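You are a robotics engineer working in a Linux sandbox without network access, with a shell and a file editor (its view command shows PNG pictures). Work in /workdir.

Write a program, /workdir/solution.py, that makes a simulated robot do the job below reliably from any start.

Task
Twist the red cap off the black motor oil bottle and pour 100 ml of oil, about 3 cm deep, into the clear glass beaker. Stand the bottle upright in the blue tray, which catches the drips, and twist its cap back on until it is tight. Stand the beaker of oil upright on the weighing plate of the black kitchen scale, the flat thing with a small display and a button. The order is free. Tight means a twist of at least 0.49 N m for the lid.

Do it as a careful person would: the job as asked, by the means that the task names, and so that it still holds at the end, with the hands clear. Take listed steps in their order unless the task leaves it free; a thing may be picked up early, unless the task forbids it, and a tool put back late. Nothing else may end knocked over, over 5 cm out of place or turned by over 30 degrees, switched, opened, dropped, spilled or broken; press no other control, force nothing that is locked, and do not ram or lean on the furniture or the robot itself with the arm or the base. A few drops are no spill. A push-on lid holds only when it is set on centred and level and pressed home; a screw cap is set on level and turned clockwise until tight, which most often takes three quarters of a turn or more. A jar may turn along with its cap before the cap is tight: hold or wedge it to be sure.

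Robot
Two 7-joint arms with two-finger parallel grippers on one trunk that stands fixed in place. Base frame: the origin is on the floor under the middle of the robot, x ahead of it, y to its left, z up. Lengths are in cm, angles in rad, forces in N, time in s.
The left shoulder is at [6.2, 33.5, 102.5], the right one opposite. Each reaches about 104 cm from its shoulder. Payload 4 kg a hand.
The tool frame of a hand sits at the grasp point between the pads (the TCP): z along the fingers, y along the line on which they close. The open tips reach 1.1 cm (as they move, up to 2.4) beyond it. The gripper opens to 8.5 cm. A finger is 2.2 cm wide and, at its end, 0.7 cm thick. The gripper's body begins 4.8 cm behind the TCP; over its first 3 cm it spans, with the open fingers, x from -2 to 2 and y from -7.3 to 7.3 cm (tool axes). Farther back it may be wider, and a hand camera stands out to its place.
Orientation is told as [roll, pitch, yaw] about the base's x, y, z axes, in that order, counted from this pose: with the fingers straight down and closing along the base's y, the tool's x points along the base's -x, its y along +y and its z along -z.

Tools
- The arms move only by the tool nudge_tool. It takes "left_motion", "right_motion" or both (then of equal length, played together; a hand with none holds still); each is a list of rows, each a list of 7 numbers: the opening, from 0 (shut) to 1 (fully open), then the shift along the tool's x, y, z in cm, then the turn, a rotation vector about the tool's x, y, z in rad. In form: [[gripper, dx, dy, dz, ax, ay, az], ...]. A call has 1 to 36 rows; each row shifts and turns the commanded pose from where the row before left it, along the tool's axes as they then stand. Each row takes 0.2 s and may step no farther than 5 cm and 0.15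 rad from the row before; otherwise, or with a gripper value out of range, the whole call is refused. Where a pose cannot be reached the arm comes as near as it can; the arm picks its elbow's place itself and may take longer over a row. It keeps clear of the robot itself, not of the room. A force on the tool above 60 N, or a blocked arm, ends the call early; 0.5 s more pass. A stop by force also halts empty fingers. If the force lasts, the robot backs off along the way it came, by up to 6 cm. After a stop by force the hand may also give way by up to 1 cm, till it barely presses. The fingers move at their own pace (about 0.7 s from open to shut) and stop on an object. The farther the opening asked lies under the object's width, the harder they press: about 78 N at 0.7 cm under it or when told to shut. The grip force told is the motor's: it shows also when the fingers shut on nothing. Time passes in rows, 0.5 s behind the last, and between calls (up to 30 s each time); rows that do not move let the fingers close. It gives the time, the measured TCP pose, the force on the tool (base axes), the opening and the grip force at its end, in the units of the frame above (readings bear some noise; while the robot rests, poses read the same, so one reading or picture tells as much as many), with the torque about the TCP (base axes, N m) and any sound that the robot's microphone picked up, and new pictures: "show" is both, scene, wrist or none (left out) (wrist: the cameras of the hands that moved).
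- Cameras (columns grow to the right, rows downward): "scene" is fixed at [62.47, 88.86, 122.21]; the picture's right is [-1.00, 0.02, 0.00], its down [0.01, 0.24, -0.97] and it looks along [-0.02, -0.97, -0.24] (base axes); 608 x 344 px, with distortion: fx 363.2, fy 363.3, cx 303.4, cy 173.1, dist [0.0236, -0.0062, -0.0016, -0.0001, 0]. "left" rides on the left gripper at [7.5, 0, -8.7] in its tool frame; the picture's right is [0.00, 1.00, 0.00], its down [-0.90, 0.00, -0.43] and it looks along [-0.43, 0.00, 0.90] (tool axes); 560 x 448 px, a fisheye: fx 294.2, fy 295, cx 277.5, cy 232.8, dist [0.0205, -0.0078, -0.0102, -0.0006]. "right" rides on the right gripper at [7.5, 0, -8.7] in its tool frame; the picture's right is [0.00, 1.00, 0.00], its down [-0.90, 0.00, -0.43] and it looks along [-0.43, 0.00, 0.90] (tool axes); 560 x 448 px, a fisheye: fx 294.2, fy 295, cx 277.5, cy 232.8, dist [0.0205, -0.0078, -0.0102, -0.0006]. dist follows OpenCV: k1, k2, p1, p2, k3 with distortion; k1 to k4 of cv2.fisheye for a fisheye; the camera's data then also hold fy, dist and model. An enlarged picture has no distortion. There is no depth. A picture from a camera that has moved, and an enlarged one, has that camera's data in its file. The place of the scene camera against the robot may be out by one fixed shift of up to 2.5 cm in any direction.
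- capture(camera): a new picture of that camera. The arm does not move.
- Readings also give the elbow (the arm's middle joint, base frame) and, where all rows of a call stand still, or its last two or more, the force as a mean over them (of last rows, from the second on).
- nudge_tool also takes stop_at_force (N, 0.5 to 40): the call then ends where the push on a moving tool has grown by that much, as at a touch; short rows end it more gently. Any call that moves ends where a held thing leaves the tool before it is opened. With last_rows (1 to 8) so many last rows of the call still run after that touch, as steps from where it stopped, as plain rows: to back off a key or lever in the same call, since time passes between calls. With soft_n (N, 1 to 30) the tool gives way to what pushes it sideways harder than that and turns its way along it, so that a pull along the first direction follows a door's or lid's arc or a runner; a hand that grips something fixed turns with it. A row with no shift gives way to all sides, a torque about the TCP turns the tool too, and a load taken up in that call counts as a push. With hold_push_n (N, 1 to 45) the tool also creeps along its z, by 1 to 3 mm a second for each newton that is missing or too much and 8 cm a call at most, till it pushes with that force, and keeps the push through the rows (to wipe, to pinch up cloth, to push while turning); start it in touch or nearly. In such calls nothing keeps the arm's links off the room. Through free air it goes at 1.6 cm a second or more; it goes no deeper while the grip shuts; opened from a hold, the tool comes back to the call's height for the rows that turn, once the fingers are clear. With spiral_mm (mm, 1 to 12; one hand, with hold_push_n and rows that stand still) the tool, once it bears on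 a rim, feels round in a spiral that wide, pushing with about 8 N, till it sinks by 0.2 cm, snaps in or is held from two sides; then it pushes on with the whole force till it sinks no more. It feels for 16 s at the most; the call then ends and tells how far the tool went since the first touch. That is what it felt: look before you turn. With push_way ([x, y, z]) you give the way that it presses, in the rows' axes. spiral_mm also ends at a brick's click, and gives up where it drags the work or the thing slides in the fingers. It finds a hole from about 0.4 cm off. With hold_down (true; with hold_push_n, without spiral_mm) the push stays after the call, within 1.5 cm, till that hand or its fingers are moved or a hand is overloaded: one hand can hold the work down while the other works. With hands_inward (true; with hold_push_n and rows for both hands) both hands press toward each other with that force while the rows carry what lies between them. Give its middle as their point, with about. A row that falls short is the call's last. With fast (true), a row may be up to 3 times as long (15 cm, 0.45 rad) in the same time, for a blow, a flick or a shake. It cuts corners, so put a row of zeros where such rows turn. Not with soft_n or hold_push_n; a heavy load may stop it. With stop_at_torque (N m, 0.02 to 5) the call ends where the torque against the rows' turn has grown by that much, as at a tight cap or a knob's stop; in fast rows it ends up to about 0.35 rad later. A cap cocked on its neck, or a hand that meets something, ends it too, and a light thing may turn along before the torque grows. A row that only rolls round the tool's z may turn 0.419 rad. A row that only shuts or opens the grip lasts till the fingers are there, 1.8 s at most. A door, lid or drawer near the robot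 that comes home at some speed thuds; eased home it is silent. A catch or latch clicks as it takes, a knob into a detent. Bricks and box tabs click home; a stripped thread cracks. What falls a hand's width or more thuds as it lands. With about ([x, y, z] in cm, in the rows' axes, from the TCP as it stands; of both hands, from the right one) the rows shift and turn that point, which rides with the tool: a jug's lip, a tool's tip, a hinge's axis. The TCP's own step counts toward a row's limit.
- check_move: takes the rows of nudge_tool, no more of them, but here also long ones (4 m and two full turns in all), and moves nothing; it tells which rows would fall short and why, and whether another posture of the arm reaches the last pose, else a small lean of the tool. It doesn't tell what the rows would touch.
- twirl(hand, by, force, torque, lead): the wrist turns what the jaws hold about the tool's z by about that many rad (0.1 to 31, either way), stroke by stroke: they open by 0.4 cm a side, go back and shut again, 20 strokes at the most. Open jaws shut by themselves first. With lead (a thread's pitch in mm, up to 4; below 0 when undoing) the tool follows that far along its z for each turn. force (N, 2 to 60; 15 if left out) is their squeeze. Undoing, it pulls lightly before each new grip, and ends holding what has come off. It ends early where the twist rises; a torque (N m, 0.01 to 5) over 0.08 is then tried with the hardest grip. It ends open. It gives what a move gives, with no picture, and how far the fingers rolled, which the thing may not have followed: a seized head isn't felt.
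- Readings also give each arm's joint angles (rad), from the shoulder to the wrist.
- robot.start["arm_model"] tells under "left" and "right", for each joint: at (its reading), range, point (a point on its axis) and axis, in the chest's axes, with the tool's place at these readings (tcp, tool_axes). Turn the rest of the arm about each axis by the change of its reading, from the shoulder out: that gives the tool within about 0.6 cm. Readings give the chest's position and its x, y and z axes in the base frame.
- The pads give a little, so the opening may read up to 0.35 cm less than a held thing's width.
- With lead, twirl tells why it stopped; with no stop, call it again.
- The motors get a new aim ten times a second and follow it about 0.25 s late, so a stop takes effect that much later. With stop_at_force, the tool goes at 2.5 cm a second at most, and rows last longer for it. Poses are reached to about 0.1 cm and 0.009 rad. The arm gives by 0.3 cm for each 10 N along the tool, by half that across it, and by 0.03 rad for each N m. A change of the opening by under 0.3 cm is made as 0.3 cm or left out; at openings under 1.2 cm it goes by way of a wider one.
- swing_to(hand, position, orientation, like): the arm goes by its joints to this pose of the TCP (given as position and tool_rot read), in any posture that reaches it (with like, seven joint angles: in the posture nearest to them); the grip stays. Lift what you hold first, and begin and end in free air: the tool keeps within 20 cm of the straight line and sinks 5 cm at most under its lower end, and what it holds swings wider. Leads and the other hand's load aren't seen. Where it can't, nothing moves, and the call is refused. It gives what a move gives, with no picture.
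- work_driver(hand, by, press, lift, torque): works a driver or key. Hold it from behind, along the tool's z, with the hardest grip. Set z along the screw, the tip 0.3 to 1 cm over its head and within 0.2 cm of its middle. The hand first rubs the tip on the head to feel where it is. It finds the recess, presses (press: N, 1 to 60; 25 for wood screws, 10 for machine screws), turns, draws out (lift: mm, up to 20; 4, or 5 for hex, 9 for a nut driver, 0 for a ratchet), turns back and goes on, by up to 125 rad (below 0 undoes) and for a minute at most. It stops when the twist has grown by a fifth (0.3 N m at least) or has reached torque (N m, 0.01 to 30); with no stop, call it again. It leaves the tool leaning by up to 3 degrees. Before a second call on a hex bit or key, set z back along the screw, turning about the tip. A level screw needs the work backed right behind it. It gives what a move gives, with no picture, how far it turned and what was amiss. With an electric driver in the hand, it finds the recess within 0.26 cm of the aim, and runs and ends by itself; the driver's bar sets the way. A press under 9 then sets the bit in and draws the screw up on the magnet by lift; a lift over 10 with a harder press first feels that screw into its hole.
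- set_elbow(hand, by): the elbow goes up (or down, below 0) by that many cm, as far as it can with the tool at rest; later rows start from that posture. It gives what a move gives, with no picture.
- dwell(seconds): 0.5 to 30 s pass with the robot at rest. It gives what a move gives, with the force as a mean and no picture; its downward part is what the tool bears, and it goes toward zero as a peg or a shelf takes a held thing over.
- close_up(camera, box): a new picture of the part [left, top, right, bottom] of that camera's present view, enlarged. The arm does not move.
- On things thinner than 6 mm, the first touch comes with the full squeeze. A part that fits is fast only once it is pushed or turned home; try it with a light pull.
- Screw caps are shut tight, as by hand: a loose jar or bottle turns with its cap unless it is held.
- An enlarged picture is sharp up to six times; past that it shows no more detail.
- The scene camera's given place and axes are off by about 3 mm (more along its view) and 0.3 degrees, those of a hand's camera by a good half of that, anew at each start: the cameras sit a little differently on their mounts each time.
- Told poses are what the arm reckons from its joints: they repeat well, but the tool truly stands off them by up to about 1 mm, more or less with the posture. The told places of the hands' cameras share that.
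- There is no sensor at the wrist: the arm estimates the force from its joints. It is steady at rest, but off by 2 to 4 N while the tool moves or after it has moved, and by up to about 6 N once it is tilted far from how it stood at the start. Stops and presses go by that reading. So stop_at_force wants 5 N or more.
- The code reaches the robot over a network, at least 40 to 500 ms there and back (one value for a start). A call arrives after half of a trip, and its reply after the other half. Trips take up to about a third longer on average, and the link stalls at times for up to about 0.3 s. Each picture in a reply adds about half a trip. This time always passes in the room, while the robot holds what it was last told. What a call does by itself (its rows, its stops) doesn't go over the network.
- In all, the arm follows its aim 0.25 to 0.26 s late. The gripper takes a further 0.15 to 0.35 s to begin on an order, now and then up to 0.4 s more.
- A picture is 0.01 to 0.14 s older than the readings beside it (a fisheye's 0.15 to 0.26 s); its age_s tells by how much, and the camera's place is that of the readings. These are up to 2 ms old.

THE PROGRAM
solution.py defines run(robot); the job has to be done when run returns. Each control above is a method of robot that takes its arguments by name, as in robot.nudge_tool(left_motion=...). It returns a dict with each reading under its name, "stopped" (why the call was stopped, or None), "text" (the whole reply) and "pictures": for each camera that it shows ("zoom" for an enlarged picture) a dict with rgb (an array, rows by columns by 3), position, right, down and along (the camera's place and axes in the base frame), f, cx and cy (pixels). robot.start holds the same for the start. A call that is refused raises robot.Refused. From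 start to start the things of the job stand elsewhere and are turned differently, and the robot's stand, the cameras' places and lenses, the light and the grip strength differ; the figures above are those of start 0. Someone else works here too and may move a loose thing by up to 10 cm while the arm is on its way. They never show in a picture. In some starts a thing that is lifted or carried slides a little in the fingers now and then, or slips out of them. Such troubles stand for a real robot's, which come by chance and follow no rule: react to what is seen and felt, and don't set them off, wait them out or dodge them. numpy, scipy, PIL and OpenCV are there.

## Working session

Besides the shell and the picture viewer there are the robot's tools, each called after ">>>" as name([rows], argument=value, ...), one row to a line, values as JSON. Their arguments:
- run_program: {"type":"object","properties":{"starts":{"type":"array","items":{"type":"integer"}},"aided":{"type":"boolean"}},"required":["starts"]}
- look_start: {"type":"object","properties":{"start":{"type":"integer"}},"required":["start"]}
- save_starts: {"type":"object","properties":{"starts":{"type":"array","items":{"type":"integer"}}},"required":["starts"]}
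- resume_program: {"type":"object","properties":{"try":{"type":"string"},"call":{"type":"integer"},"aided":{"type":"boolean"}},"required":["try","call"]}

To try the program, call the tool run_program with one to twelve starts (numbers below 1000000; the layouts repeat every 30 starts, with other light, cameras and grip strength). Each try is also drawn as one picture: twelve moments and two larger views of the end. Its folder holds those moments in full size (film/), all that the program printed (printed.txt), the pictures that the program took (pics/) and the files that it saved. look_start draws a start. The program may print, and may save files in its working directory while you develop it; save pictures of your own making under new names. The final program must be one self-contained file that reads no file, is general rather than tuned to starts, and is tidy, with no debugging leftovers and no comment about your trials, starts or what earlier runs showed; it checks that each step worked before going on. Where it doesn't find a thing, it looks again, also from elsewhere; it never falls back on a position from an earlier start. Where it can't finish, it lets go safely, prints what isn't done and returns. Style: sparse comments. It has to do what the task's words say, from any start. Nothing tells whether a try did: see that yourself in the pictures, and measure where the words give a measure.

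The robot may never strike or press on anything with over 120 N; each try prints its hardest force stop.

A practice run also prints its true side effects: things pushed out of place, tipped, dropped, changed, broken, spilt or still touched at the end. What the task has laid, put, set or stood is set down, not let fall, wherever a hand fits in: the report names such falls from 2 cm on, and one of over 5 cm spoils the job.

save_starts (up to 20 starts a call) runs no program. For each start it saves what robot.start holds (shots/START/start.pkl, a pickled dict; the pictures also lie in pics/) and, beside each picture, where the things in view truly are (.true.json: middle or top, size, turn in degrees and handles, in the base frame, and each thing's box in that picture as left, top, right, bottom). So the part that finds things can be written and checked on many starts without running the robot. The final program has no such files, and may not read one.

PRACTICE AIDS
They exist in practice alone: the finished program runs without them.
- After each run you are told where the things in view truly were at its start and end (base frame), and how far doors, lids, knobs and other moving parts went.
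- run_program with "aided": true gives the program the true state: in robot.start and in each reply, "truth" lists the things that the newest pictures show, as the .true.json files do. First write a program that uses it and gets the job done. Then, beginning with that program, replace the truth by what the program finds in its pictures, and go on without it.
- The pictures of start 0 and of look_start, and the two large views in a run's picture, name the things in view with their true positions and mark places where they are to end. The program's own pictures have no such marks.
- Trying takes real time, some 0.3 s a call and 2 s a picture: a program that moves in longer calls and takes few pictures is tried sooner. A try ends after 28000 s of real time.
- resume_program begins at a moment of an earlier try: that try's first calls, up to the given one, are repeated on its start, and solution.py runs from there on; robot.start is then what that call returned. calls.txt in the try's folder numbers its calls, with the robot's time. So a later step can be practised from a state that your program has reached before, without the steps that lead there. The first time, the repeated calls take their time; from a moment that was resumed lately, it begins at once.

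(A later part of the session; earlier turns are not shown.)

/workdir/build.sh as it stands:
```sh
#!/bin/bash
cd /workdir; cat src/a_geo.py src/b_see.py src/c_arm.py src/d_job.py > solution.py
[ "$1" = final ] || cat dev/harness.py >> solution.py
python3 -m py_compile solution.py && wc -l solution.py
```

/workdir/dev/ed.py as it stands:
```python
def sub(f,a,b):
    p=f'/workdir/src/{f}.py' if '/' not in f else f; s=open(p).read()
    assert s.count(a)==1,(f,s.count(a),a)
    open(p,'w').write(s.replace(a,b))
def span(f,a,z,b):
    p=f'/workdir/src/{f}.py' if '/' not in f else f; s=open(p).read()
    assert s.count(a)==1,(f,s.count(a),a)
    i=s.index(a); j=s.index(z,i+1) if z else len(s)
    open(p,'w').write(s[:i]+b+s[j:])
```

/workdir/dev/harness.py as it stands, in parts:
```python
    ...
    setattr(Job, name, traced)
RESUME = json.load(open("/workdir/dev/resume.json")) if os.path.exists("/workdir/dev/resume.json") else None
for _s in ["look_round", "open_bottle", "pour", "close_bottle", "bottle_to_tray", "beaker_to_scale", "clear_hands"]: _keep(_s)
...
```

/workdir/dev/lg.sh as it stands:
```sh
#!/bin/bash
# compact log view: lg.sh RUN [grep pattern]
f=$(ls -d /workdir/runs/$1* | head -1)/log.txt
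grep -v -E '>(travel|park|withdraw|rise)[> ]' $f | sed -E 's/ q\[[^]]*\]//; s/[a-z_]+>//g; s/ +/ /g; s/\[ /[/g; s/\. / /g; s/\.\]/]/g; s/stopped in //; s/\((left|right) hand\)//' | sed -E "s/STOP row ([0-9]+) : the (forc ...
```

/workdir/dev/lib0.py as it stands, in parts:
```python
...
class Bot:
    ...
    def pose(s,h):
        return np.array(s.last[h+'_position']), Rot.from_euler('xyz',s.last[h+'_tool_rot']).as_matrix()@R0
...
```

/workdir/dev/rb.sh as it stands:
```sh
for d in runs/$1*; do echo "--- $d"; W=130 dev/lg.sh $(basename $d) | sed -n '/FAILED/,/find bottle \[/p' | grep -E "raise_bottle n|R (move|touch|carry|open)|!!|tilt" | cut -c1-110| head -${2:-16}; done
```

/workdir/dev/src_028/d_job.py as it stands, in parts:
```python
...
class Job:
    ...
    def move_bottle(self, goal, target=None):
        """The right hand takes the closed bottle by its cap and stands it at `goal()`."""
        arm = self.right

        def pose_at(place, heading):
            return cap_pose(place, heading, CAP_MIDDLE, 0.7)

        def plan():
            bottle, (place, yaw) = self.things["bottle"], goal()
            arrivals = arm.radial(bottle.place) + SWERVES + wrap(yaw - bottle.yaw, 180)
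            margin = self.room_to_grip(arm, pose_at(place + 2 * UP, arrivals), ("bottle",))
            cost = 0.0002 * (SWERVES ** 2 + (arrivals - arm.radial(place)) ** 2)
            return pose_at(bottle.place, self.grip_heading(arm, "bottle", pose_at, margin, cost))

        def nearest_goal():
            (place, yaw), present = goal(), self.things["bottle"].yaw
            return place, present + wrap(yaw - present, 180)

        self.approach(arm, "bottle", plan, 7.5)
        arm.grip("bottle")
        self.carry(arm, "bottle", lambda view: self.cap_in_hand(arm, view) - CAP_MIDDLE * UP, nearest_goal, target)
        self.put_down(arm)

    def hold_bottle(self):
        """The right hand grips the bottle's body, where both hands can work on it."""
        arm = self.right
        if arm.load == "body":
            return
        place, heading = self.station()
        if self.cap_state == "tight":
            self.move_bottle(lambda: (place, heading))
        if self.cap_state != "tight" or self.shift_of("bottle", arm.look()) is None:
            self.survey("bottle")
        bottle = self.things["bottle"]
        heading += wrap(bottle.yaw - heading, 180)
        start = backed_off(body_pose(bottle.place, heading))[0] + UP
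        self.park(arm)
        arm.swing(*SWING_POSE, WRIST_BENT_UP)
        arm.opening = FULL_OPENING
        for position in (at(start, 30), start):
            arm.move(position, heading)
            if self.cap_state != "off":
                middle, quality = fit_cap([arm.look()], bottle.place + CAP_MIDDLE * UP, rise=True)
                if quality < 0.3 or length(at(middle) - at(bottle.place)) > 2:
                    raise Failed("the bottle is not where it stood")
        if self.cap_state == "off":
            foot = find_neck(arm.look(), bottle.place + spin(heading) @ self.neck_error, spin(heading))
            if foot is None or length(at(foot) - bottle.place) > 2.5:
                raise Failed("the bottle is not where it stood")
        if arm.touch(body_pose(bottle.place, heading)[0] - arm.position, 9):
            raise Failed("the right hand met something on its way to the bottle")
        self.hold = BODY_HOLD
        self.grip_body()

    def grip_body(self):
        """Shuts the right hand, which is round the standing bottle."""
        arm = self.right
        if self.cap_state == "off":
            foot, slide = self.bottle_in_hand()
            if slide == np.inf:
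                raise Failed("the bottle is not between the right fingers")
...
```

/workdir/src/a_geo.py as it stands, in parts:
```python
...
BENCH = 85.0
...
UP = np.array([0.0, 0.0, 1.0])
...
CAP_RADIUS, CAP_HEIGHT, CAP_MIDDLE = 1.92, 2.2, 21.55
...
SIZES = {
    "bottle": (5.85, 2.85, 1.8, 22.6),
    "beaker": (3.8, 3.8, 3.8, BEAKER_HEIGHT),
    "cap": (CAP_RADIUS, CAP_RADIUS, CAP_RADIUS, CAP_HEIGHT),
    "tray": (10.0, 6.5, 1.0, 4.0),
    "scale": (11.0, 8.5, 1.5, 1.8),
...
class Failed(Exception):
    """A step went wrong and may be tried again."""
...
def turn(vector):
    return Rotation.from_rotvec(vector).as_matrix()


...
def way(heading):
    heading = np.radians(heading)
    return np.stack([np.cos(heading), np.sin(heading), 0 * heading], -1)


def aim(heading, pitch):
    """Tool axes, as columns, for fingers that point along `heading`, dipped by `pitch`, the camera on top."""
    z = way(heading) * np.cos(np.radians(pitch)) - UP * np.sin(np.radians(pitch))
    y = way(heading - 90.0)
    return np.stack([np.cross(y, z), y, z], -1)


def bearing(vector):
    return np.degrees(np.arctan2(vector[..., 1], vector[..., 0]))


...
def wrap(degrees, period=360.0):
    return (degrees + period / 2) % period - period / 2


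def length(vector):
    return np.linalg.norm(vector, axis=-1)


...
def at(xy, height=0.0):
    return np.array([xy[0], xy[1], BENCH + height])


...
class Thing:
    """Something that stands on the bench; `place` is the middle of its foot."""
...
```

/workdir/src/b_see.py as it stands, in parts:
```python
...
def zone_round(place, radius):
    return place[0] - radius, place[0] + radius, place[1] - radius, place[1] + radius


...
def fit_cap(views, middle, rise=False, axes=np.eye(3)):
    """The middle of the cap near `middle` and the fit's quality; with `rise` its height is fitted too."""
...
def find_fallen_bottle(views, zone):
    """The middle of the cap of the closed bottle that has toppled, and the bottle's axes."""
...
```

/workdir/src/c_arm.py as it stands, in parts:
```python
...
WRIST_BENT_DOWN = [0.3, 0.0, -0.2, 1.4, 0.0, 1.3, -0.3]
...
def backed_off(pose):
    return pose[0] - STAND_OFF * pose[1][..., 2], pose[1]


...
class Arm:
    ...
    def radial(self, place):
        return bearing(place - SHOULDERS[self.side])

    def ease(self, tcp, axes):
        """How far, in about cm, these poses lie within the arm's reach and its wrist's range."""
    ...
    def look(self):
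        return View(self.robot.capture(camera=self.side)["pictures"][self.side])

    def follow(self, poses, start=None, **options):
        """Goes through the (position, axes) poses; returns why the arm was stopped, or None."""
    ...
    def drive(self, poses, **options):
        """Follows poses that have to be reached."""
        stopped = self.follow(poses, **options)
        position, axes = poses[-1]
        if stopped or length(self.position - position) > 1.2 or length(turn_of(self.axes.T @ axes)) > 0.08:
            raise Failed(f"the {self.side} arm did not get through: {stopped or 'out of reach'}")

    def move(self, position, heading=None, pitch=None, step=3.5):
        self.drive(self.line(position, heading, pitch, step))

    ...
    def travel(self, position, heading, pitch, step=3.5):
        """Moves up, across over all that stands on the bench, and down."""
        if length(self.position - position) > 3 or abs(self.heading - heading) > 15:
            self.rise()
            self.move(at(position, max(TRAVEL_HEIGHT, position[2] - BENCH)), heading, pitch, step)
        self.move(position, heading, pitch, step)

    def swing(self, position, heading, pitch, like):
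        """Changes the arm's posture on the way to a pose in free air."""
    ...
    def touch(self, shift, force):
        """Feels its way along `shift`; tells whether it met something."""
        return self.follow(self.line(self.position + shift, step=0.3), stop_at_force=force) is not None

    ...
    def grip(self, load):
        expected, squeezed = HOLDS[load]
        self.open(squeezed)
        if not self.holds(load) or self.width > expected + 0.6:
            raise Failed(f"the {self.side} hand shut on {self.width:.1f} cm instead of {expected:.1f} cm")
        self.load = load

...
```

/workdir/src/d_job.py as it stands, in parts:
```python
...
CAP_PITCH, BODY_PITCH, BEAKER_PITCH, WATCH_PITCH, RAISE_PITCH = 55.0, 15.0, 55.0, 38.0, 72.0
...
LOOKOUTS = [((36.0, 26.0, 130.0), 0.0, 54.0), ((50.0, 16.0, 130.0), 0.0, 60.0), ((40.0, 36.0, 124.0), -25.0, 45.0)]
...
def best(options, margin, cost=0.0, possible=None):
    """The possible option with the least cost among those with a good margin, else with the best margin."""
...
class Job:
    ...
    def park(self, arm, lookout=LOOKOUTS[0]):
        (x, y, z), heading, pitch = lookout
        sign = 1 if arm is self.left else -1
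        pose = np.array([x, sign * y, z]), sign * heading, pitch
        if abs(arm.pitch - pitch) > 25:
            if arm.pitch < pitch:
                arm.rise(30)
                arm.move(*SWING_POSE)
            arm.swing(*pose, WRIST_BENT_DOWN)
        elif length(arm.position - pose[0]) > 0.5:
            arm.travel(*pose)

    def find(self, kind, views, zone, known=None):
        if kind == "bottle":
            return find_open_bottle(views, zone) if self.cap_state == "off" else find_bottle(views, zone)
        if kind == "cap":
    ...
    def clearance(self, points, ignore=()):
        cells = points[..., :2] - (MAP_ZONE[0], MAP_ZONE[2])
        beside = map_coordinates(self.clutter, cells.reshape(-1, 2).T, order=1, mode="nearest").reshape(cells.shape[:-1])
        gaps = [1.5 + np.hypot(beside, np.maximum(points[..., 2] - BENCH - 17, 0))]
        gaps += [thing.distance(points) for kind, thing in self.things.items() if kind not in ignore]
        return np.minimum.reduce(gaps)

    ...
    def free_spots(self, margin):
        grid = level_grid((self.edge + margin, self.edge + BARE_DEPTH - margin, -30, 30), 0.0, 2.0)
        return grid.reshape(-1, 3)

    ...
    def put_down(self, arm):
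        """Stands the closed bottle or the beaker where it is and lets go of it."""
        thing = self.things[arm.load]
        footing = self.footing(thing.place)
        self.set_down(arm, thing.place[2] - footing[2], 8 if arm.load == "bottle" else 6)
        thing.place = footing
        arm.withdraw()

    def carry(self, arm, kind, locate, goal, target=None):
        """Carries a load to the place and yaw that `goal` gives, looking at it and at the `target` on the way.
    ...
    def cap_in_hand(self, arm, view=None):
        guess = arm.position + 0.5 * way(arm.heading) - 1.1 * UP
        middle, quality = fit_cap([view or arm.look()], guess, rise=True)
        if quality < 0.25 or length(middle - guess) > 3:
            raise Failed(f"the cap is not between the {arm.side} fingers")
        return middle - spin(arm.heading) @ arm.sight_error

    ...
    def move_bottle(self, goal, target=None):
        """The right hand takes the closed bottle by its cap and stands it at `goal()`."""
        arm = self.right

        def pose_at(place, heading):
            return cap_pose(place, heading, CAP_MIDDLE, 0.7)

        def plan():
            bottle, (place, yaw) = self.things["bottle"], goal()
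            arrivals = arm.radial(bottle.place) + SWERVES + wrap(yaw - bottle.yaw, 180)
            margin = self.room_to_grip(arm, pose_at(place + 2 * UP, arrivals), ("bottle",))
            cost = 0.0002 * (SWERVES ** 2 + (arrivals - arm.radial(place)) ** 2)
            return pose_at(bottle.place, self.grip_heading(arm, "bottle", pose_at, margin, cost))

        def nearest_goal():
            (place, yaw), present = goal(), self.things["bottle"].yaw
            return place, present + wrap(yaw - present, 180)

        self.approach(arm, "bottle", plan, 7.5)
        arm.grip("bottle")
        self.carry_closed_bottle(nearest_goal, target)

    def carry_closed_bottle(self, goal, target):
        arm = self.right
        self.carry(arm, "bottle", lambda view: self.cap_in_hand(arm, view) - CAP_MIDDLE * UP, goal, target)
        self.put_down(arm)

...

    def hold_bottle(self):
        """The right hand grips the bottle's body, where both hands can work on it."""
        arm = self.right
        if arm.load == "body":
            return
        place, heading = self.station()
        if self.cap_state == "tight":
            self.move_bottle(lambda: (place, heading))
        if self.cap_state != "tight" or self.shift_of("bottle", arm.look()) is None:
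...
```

```bash
cd /workdir && cat > /tmp/e.py <<'EOF'
import sys; sys.path.insert(0,'/workdir/dev')
from ed import *
span('d_job','''        self.carry_closed_bottle(nearest_goal, target)''','''    def hold_bottle(self):''','''        self.carry(arm, "bottle", lambda view: self.cap_in_hand(arm, view) - CAP_MIDDLE * UP, nearest_goal, target)
        self.put_down(arm)

    def grip_fallen_bottle(self):
        """The right hand takes the toppled bottle by its cap; returns the bottle's axis."""
        arm, views = self.right, []
        for lookout in LOOKOUTS:
            self.park(arm, lookout)
            views.append(arm.look())
        fallen = find_fallen_bottle(views, zone_round(self.things["bottle"].place, 35))
        if fallen is None:
            raise Failed("the bottle was not found")
        cap, axes = fallen
        heading = arm.radial(cap) + wrap(bearing(axes[:, 2]) - arm.radial(cap), 180)
        arm.opening = 6.5
        arm.travel(backed_off((cap, aim(heading, RAISE_PITCH)))[0], heading, RAISE_PITCH)
        cap = fit_cap([arm.look()], cap, axes=axes)[0]
        if arm.touch(at(cap, max(cap[2] - BENCH, 2.8)) - arm.position, 9):
            raise Failed("the right hand met something on its way to the fallen bottle")
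        arm.grip("bottle")
        return axes[:, 2]

    def raise_bottle(self):
        """Stands the toppled bottle up by its cap, which swivels between the lightly shut fingers."""
        arm, axis = self.right, self.grip_fallen_bottle()
        pivot, sweep = way(bearing(axis) - 90), np.arccos(axis[2]) - 0.2
        arm.opening = arm.width - 0.17
        arm.follow([(arm.position, arm.axes)])
        # it turns about the lower edge of its foot, which is drawn away from what it fell off
        spoke, drawn = CAP_MIDDLE * axis + SIZES["bottle"][1] * np.cross(pivot, axis), 4.5 * way(bearing(axis))
        arm.drive([(arm.position - spoke + turn(pivot * sweep * share) @ spoke + drawn * min(2 * share, 1), arm.axes)
                   for share in np.linspace(0, 1, 30)])
        arm.drive([(arm.position + lift * UP, turn(pivot * lift / 30) @ arm.axes) for lift in range(1, 7)])
        arm.grip("bottle")
        bottle = self.things["bottle"] = Thing("bottle", self.cap_in_hand(arm) - CAP_MIDDLE * UP)
        places = self.free_spots(8.0)
        shifts = (places - bottle.place) * (1, 1, 0)
        margin = np.minimum(self.clearance(places + UP, ("bottle",)) - 7,
                            arm.ease(arm.position + shifts, aim(arm.radial(places), arm.pitch)))
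        shift = best(shifts, margin, 0.1 * length(shifts))
        arm.move(arm.position + shift, arm.radial(bottle.place + shift), step=1.2)
        bottle.place = bottle.place + shift
        self.put_down(arm)

''')
sub('d_job','''        elif length(arm.position - pose[0]) > 0.5:
            arm.travel(*pose)
''','''        elif length(arm.position - pose[0]) > 0.5:
            try:
                arm.travel(*pose)
            except Failed:
                arm.swing(*pose, WRIST_BENT_DOWN)
''')
EOF
python3 /tmp/e.py; ./build.sh
```

```text
1646 solution.py
```

>>> resume_program(try="034_start96", call=301, aided=true)

```text
start 96: the program ran to its end; ended at 534 s after 100 calls; force stops 0; side effects: none; picture: runs/040_start96/film.png
truly, at the start (base frame, cm): motor oil bottle middle [74.9, -5.6, 96.1], turned 49.0 degrees; lab beaker middle [71.0, 16.3, 89.7], turned 121.0 degrees; bolt tray top [63.2, -29.3, 85.2], turned 68.0 degrees; kitchen scale pan top [67.1, 34.0, 86.8], turned -90.0 degrees; kitchen scale tare button middle [56.7, 28.5, 86.9], slid to -0.0 (shut 0.0, open 0.2); lid middle [74.9, -5.6, 106.5], turned 49.0 degrees
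truly, at the end (base frame, cm): motor oil bottle middle [63.2, -32.0, 96.5], turned 72.0 degrees; lab beaker middle [66.9, 34.0, 91.5], turned 135.0 degrees; bolt tray top [63.1, -32.2, 85.2], turned 73.0 degrees; kitchen scale pan top [67.1, 34.0, 86.8], turned -90.0 degrees; lid middle [63.2, -32.0, 106.9], turned 68.0 degrees
truly, parts that move: kitchen scale tare button slides from 0 (shut) to 2 (open) mm: -0 at the start, -0 to -0 on the way, -0 at the end; vice jaw slides from 0 (shut) to 80 (open) mm: 0 at the start, 0 to 0 on the way, 0 at the end; vice screw bar turns from 0 (shut) to 200 (open) degrees: 0 at the start, 0 to 0 on the way, 0 at the end
```

>>> resume_program(try="034_start100", call=299, aided=true)

```text
start 100: the program ran to its end; ended at 560 s after 140 calls; force stops 0; side effects: none; picture: runs/041_start100/film.png
truly, at the start (base frame, cm): motor oil bottle middle [59.3, -15.0, 96.1], turned 114.0 degrees; lab beaker middle [61.8, 15.1, 89.7], turned 119.0 degrees; bolt tray top [48.0, -34.8, 85.2], turned 74.0 degrees; kitchen scale pan top [59.0, 34.0, 86.8], turned -90.0 degrees; lid middle [59.3, -15.0, 106.5], turned 114.0 degrees; kitchen scale tare button middle [48.6, 28.5, 86.9], slid to -0.0 (shut 0.0, open 0.2)
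truly, at the end (base frame, cm): motor oil bottle middle [47.0, -38.6, 96.5], turned 77.0 degrees; lab beaker middle [59.7, 33.7, 91.5], turned 138.0 degrees; bolt tray top [47.5, -38.3, 85.2], turned 74.0 degrees; kitchen scale pan top [59.0, 34.0, 86.8], turned -90.0 degrees; lid middle [47.0, -38.6, 106.9], turned 63.0 degrees
truly, parts that move: kitchen scale tare button slides from 0 (shut) to 2 (open) mm: -0 at the start, -0 to -0 on the way, -0 at the end; vice jaw slides from 0 (shut) to 80 (open) mm: 0 at the start, 0 to 0 on the way, 0 at the end; vice screw bar turns from 0 (shut) to 200 (open) degrees: 0 at the start, 0 to 0 on the way, 0 at the end
```

>>> resume_program(try="034_start93", call=328, aided=true)

```text
start 93: the program ran to its end; ended at 735 s after 296 calls; force stops 0; side effects: oil bottle tipped; picture: runs/042_start93/film.png
truly, at the start (base frame, cm): motor oil bottle middle [66.2, -14.5, 96.1], turned 14.0 degrees; lab beaker middle [69.4, -1.6, 89.7], turned 108.0 degrees; bolt tray top [54.0, -37.0, 85.2], turned -44.0 degrees; kitchen scale pan top [72.1, 24.0, 86.8], turned -90.0 degrees; lid middle [66.2, -14.5, 106.5], turned 14.0 degrees; kitchen scale tare button middle [61.7, 18.5, 86.9], slid to -0.0 (shut 0.0, open 0.2); blue bolt tray middle [54.0, -37.0, 87.0], turned -44.0 degrees
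truly, at the end (base frame, cm): motor oil bottle middle [68.1, -16.9, 87.9], turned 136.0 degrees; lab beaker middle [72.2, 24.3, 91.5], turned 129.0 degrees; bolt tray top [53.6, -37.7, 85.2], turned -43.0 degrees; kitchen scale pan top [72.1, 24.0, 86.8], turned -90.0 degrees
truly, parts that move: kitchen scale tare button slides from 0 (shut) to 2 (open) mm: -0 at the start, -0 to -0 on the way, -0 at the end; vice jaw slides from 0 (shut) to 80 (open) mm: 0 at the start, 0 to 0 on the way, 0 at the end; vice screw bar turns from 0 (shut) to 200 (open) degrees: 0 at the start, 0 to 0 on the way, 0 at the end
Not done: standing the bottle in the tray (the bottle was not found).
```

>>> resume_program(try="034_start94", call=309, aided=true)

```text
start 94: the program ran to its end; ended at 597 s after 116 calls; force stops 0; side effects: oil bottle was dropped, not set down; oil bottle/cap was dropped, not set down; picture: runs/043_start94/film.png
truly, at the start (base frame, cm): motor oil bottle middle [54.4, -14.0, 96.1], turned 92.0 degrees; lab beaker middle [70.0, 6.5, 89.7], turned 120.0 degrees; bolt tray top [54.1, -31.7, 85.2], turned 12.0 degrees; kitchen scale pan top [76.8, 26.9, 86.8], turned -90.0 degrees; lid middle [54.4, -14.0, 106.5], turned 92.0 degrees; blue bolt tray middle [54.1, -31.7, 87.0], turned 12.0 degrees
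truly, at the end (base frame, cm): motor oil bottle middle [54.0, -31.7, 96.5], turned 13.0 degrees; lab beaker middle [77.2, 27.1, 91.5], turned 138.0 degrees; bolt tray top [54.1, -31.7, 85.2], turned 13.0 degrees; kitchen scale pan top [76.8, 26.9, 86.8], turned -90.0 degrees; lid middle [54.0, -31.7, 106.9], turned -10.0 degrees
truly, parts that move: kitchen scale tare button slides from 0 (shut) to 2 (open) mm: -0 at the start, -0 to -0 on the way, -0 at the end; vice jaw slides from 0 (shut) to 80 (open) mm: 0 at the start, 0 to 0 on the way, 0 at the end; vice screw bar turns from 0 (shut) to 200 (open) degrees: 0 at the start, 0 to 0 on the way, 0 at the end
```

```bash
cd /workdir && dev/rb.sh '04[0-3]' 13 | cut -c1-90
```

```text
--- runs/040_start96
!! FAILED the bottle was not found
#306 t=430.9 R touch n27 p[66.2 -46.6 92.17] w6.53/0 F[0 1 0] T[0.02 0.08 -0.03]
#307 t=432.3 R open n1 p[66.16 -46.6 92.19] w3.84/79 F[-1 0 0] T[0.06 -0.02 -0.05]
#308 t=434.2 R raise_bottle n1 p[66.16 -46.6 92.2 ] w3.84/20 F[0 0 -0] T[0.04 0.13 -0.11]
#309 t=440.9 R raise_bottle n30 p[64.6 -31.57 109.34] w3.84/22 F[0 -0 -6] T[-0.21 0 -0.15]
#310 t=442.7 R raise_bottle n6 p[64.61 -31.51 115.24] w3.84/20 F[0 0 -7] T[0.12 0.09 -0.15
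#311 t=444.1 R open n1 p[64.59 -31.47 115.27] w3.84/75 F[-3 -0 -6] T[0.14 -0.21 0.11]
#312 look right cap_in_hand cap tool[-0.41 0.05 -0.04] tilt 2 yaw 17.0
#313 t=448.9 R move n18 p[67.63 -12.42 115.39] w3.84/75 F[-2 1 -6] T[-0.1 -0.26 -0.06]
#314 t=451.1 R move n8 p[67.57 -12.46 108.28] w3.84/74 F[-2 0 -7] T[0 -0.31 0.05]
#315 t=453.6 R touch n11 p[67.55 -12.43 106.74] w3.84/74 F[-1 1 -3] T[0 -0.34 -0.01] STOP 
--- runs/041_start100
!! FAILED the bottle was not found
#304 t=407.2 R touch n27 p[41.86 -50.81 97.47] w6.53/0 F[-1 0 0] T[-0.07 -0.32 -0.01]
#305 t=408.9 R open n1 p[41.87 -50.79 97.49] w3.95/69 F[-1 2 1] T[-0.14 -0.29 0.14]
#306 t=410.3 R raise_bottle n1 p[41.87 -50.79 97.5 ] w3.95/18 F[-1 1 0] T[-0.16 -0.29 0.11
#307 t=414.3 R raise_bottle n30 p[43.33 -47.08 106.17] w3.80/0 F[-1 1 -0] T[-0.17 -0.29 -0
!! RECOVER FAILED something slipped out of the right hand
!! MOVED bolt tray [47.9 -36.1 85.2] [47.5 -38.3 85.2]
!! FAILED the bottle was not found
#343 t=464.8 R touch n27 p[39.27 -53.42 97.95] w6.53/0 F[-0 1 1] T[0.04 -0.22 0.08]
#344 t=466.4 R open n1 p[39.27 -53.42 97.99] w3.92/69 F[-0 1 1] T[0.05 -0.27 0.03]
#345 t=467.9 R raise_bottle n1 p[39.26 -53.41 98 ] w3.92/18 F[-0 0 1] T[0.09 -0.17 0.13]
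#346 t=474.5 R raise_bottle n30 p[43.53 -41.61 108.17] w3.92/16 F[-2 1 -6] T[-0.04 -0.39 0
#347 t=476.3 R raise_bottle n6 p[43.58 -41.63 114.24] w3.92/16 F[-2 1 -8] T[-0.24 -0.35 0.
--- runs/042_start93
!! FAILED the bottle was not found
!! target [73.87 -11.26 114 ] h47 at [72.54 -12.14 114.17] h46 p71 right hand would fall s
!! RECOVER FAILED the right arm did not get through: out of reach
!! FAILED the bottle was not found
!! target [73.95 -11.24 114 ] h47 at [72.47 -11.93 114.38] h46 p71 right hand would fall s
!! RECOVER FAILED the right arm did not get through: out of reach
!! FAILED the bottle was not found
!! target [73.79 -11.3 114 ] h47 at [72.55 -12.37 114.19] h46 p71 right hand would fall sh
!! RECOVER FAILED the right arm did not get through: out of reach
!! FAILED the bottle was not found
!! target [74.5 -10.95 114 ] h47 at [72.71 -12.31 114.42] h46 p70 right hand would fall sh
!! RECOVER FAILED the right arm did not get through: out of reach
!! FAILED the bottle was not found
--- runs/043_start94
!! FAILED the bottle was not found
#316 t=464.5 R touch n27 p[44.71 0.43 87.91] w6.52/0 F[-1 0 0] T[0 -0.21 0.05]
#317 t=466.5 R open n1 p[44.71 0.45 87.92] w3.92/71 F[-1 0 0] T[0.12 -0.23 0 ]
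#318 t=468.3 R raise_bottle n1 p[44.71 0.45 87.92] w3.92/19 F[-1 0 0] T[0.13 -0.24 -0.05]
#319 t=475.0 R raise_bottle n30 p[49.35 -14.41 107.05] w3.92/19 F[0 4 4] T[-0.03 0.08 -0.1
#320 t=477.1 R raise_bottle n6 p[49.34 -14.46 112.88] w3.92/19 F[0 1 -8] T[-0.1 -0.15 -0.1
#321 t=478.9 R open n1 p[49.32 -14.44 112.83] w3.92/69 F[0 1 -7] T[-0.23 -0.07 0.07]
#322 look right cap_in_hand cap tool[-0 0.05 0.49] tilt 0 yaw -5.0
#323 t=482.8 R move n14 p[52.6 -12.2 112.87] w3.92/69 F[1 1 -9] T[-0.17 -0.09 -0.08]
#324 t=484.5 R move n5 p[52.49 -12.28 108.54] w3.92/68 F[0 -1 -8] T[0.23 -0.1 0.11]
#325 t=486.9 R touch n11 p[52.59 -12.25 106.98] w3.92/68 F[1 2 -5] T[-0.09 0.2 0.07] STOP 
!! FAILED something slipped out of the right hand
```

```bash
cd /workdir && ls && ls dev && cat build.sh && wc -l src/*.py dev/harness.py && cat dev/resume.json; ls runs | tail -20
```

```text
__pycache__
build.sh
dev
pics
runs
shots
solution.py
src
start0
cal.py
cal2.py
cal3.py
cal4.py
cal5.py
disp.py
e1.py
e10.py
e11.py
e12.py
e2.py
e3.py
e4.py
e5.py
e6.py
e7.py
e8.py
e9.py
ed.py
harness.py
lg.sh
lib0.py
lv.py
m.png
m_scene_0.png
m_scene_10.png
m_sl.png
m_sr.png
mont.py
neckset.py
ortho.py
ov.py
plan.py
pourlib.py
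prof.py
rb.sh
reach.py
resume.json
src_028
sum.sh
summ.py
t1.py
t10.py
t2.py
t3.py
t4.py
t5.py
t6.py
t7.py
t8.py
t9.py
tcap.py
tneck.py
tneck2.py
toil.py
tp.py
trim.py
vw.py
#!/bin/bash
cd /workdir; cat src/a_geo.py src/b_see.py src/c_arm.py src/d_job.py > solution.py
[ "$1" = final ] || cat dev/harness.py >> solution.py
python3 -m py_compile solution.py && wc -l solution.py
  144 src/a_geo.py
  308 src/b_see.py
  185 src/c_arm.py
  841 src/d_job.py
  168 dev/harness.py
 1646 total
{"run":"034","step":"bottle_to_tray","fresh":true}
033_start90
033_start91
033_start92
034_start100
034_start93
034_start94
034_start95
034_start96
034_start97
034_start98
034_start99
035_start97
036_start97
037_start96
038_start99
039_start100
040_start96
041_start100
042_start93
043_start94
```

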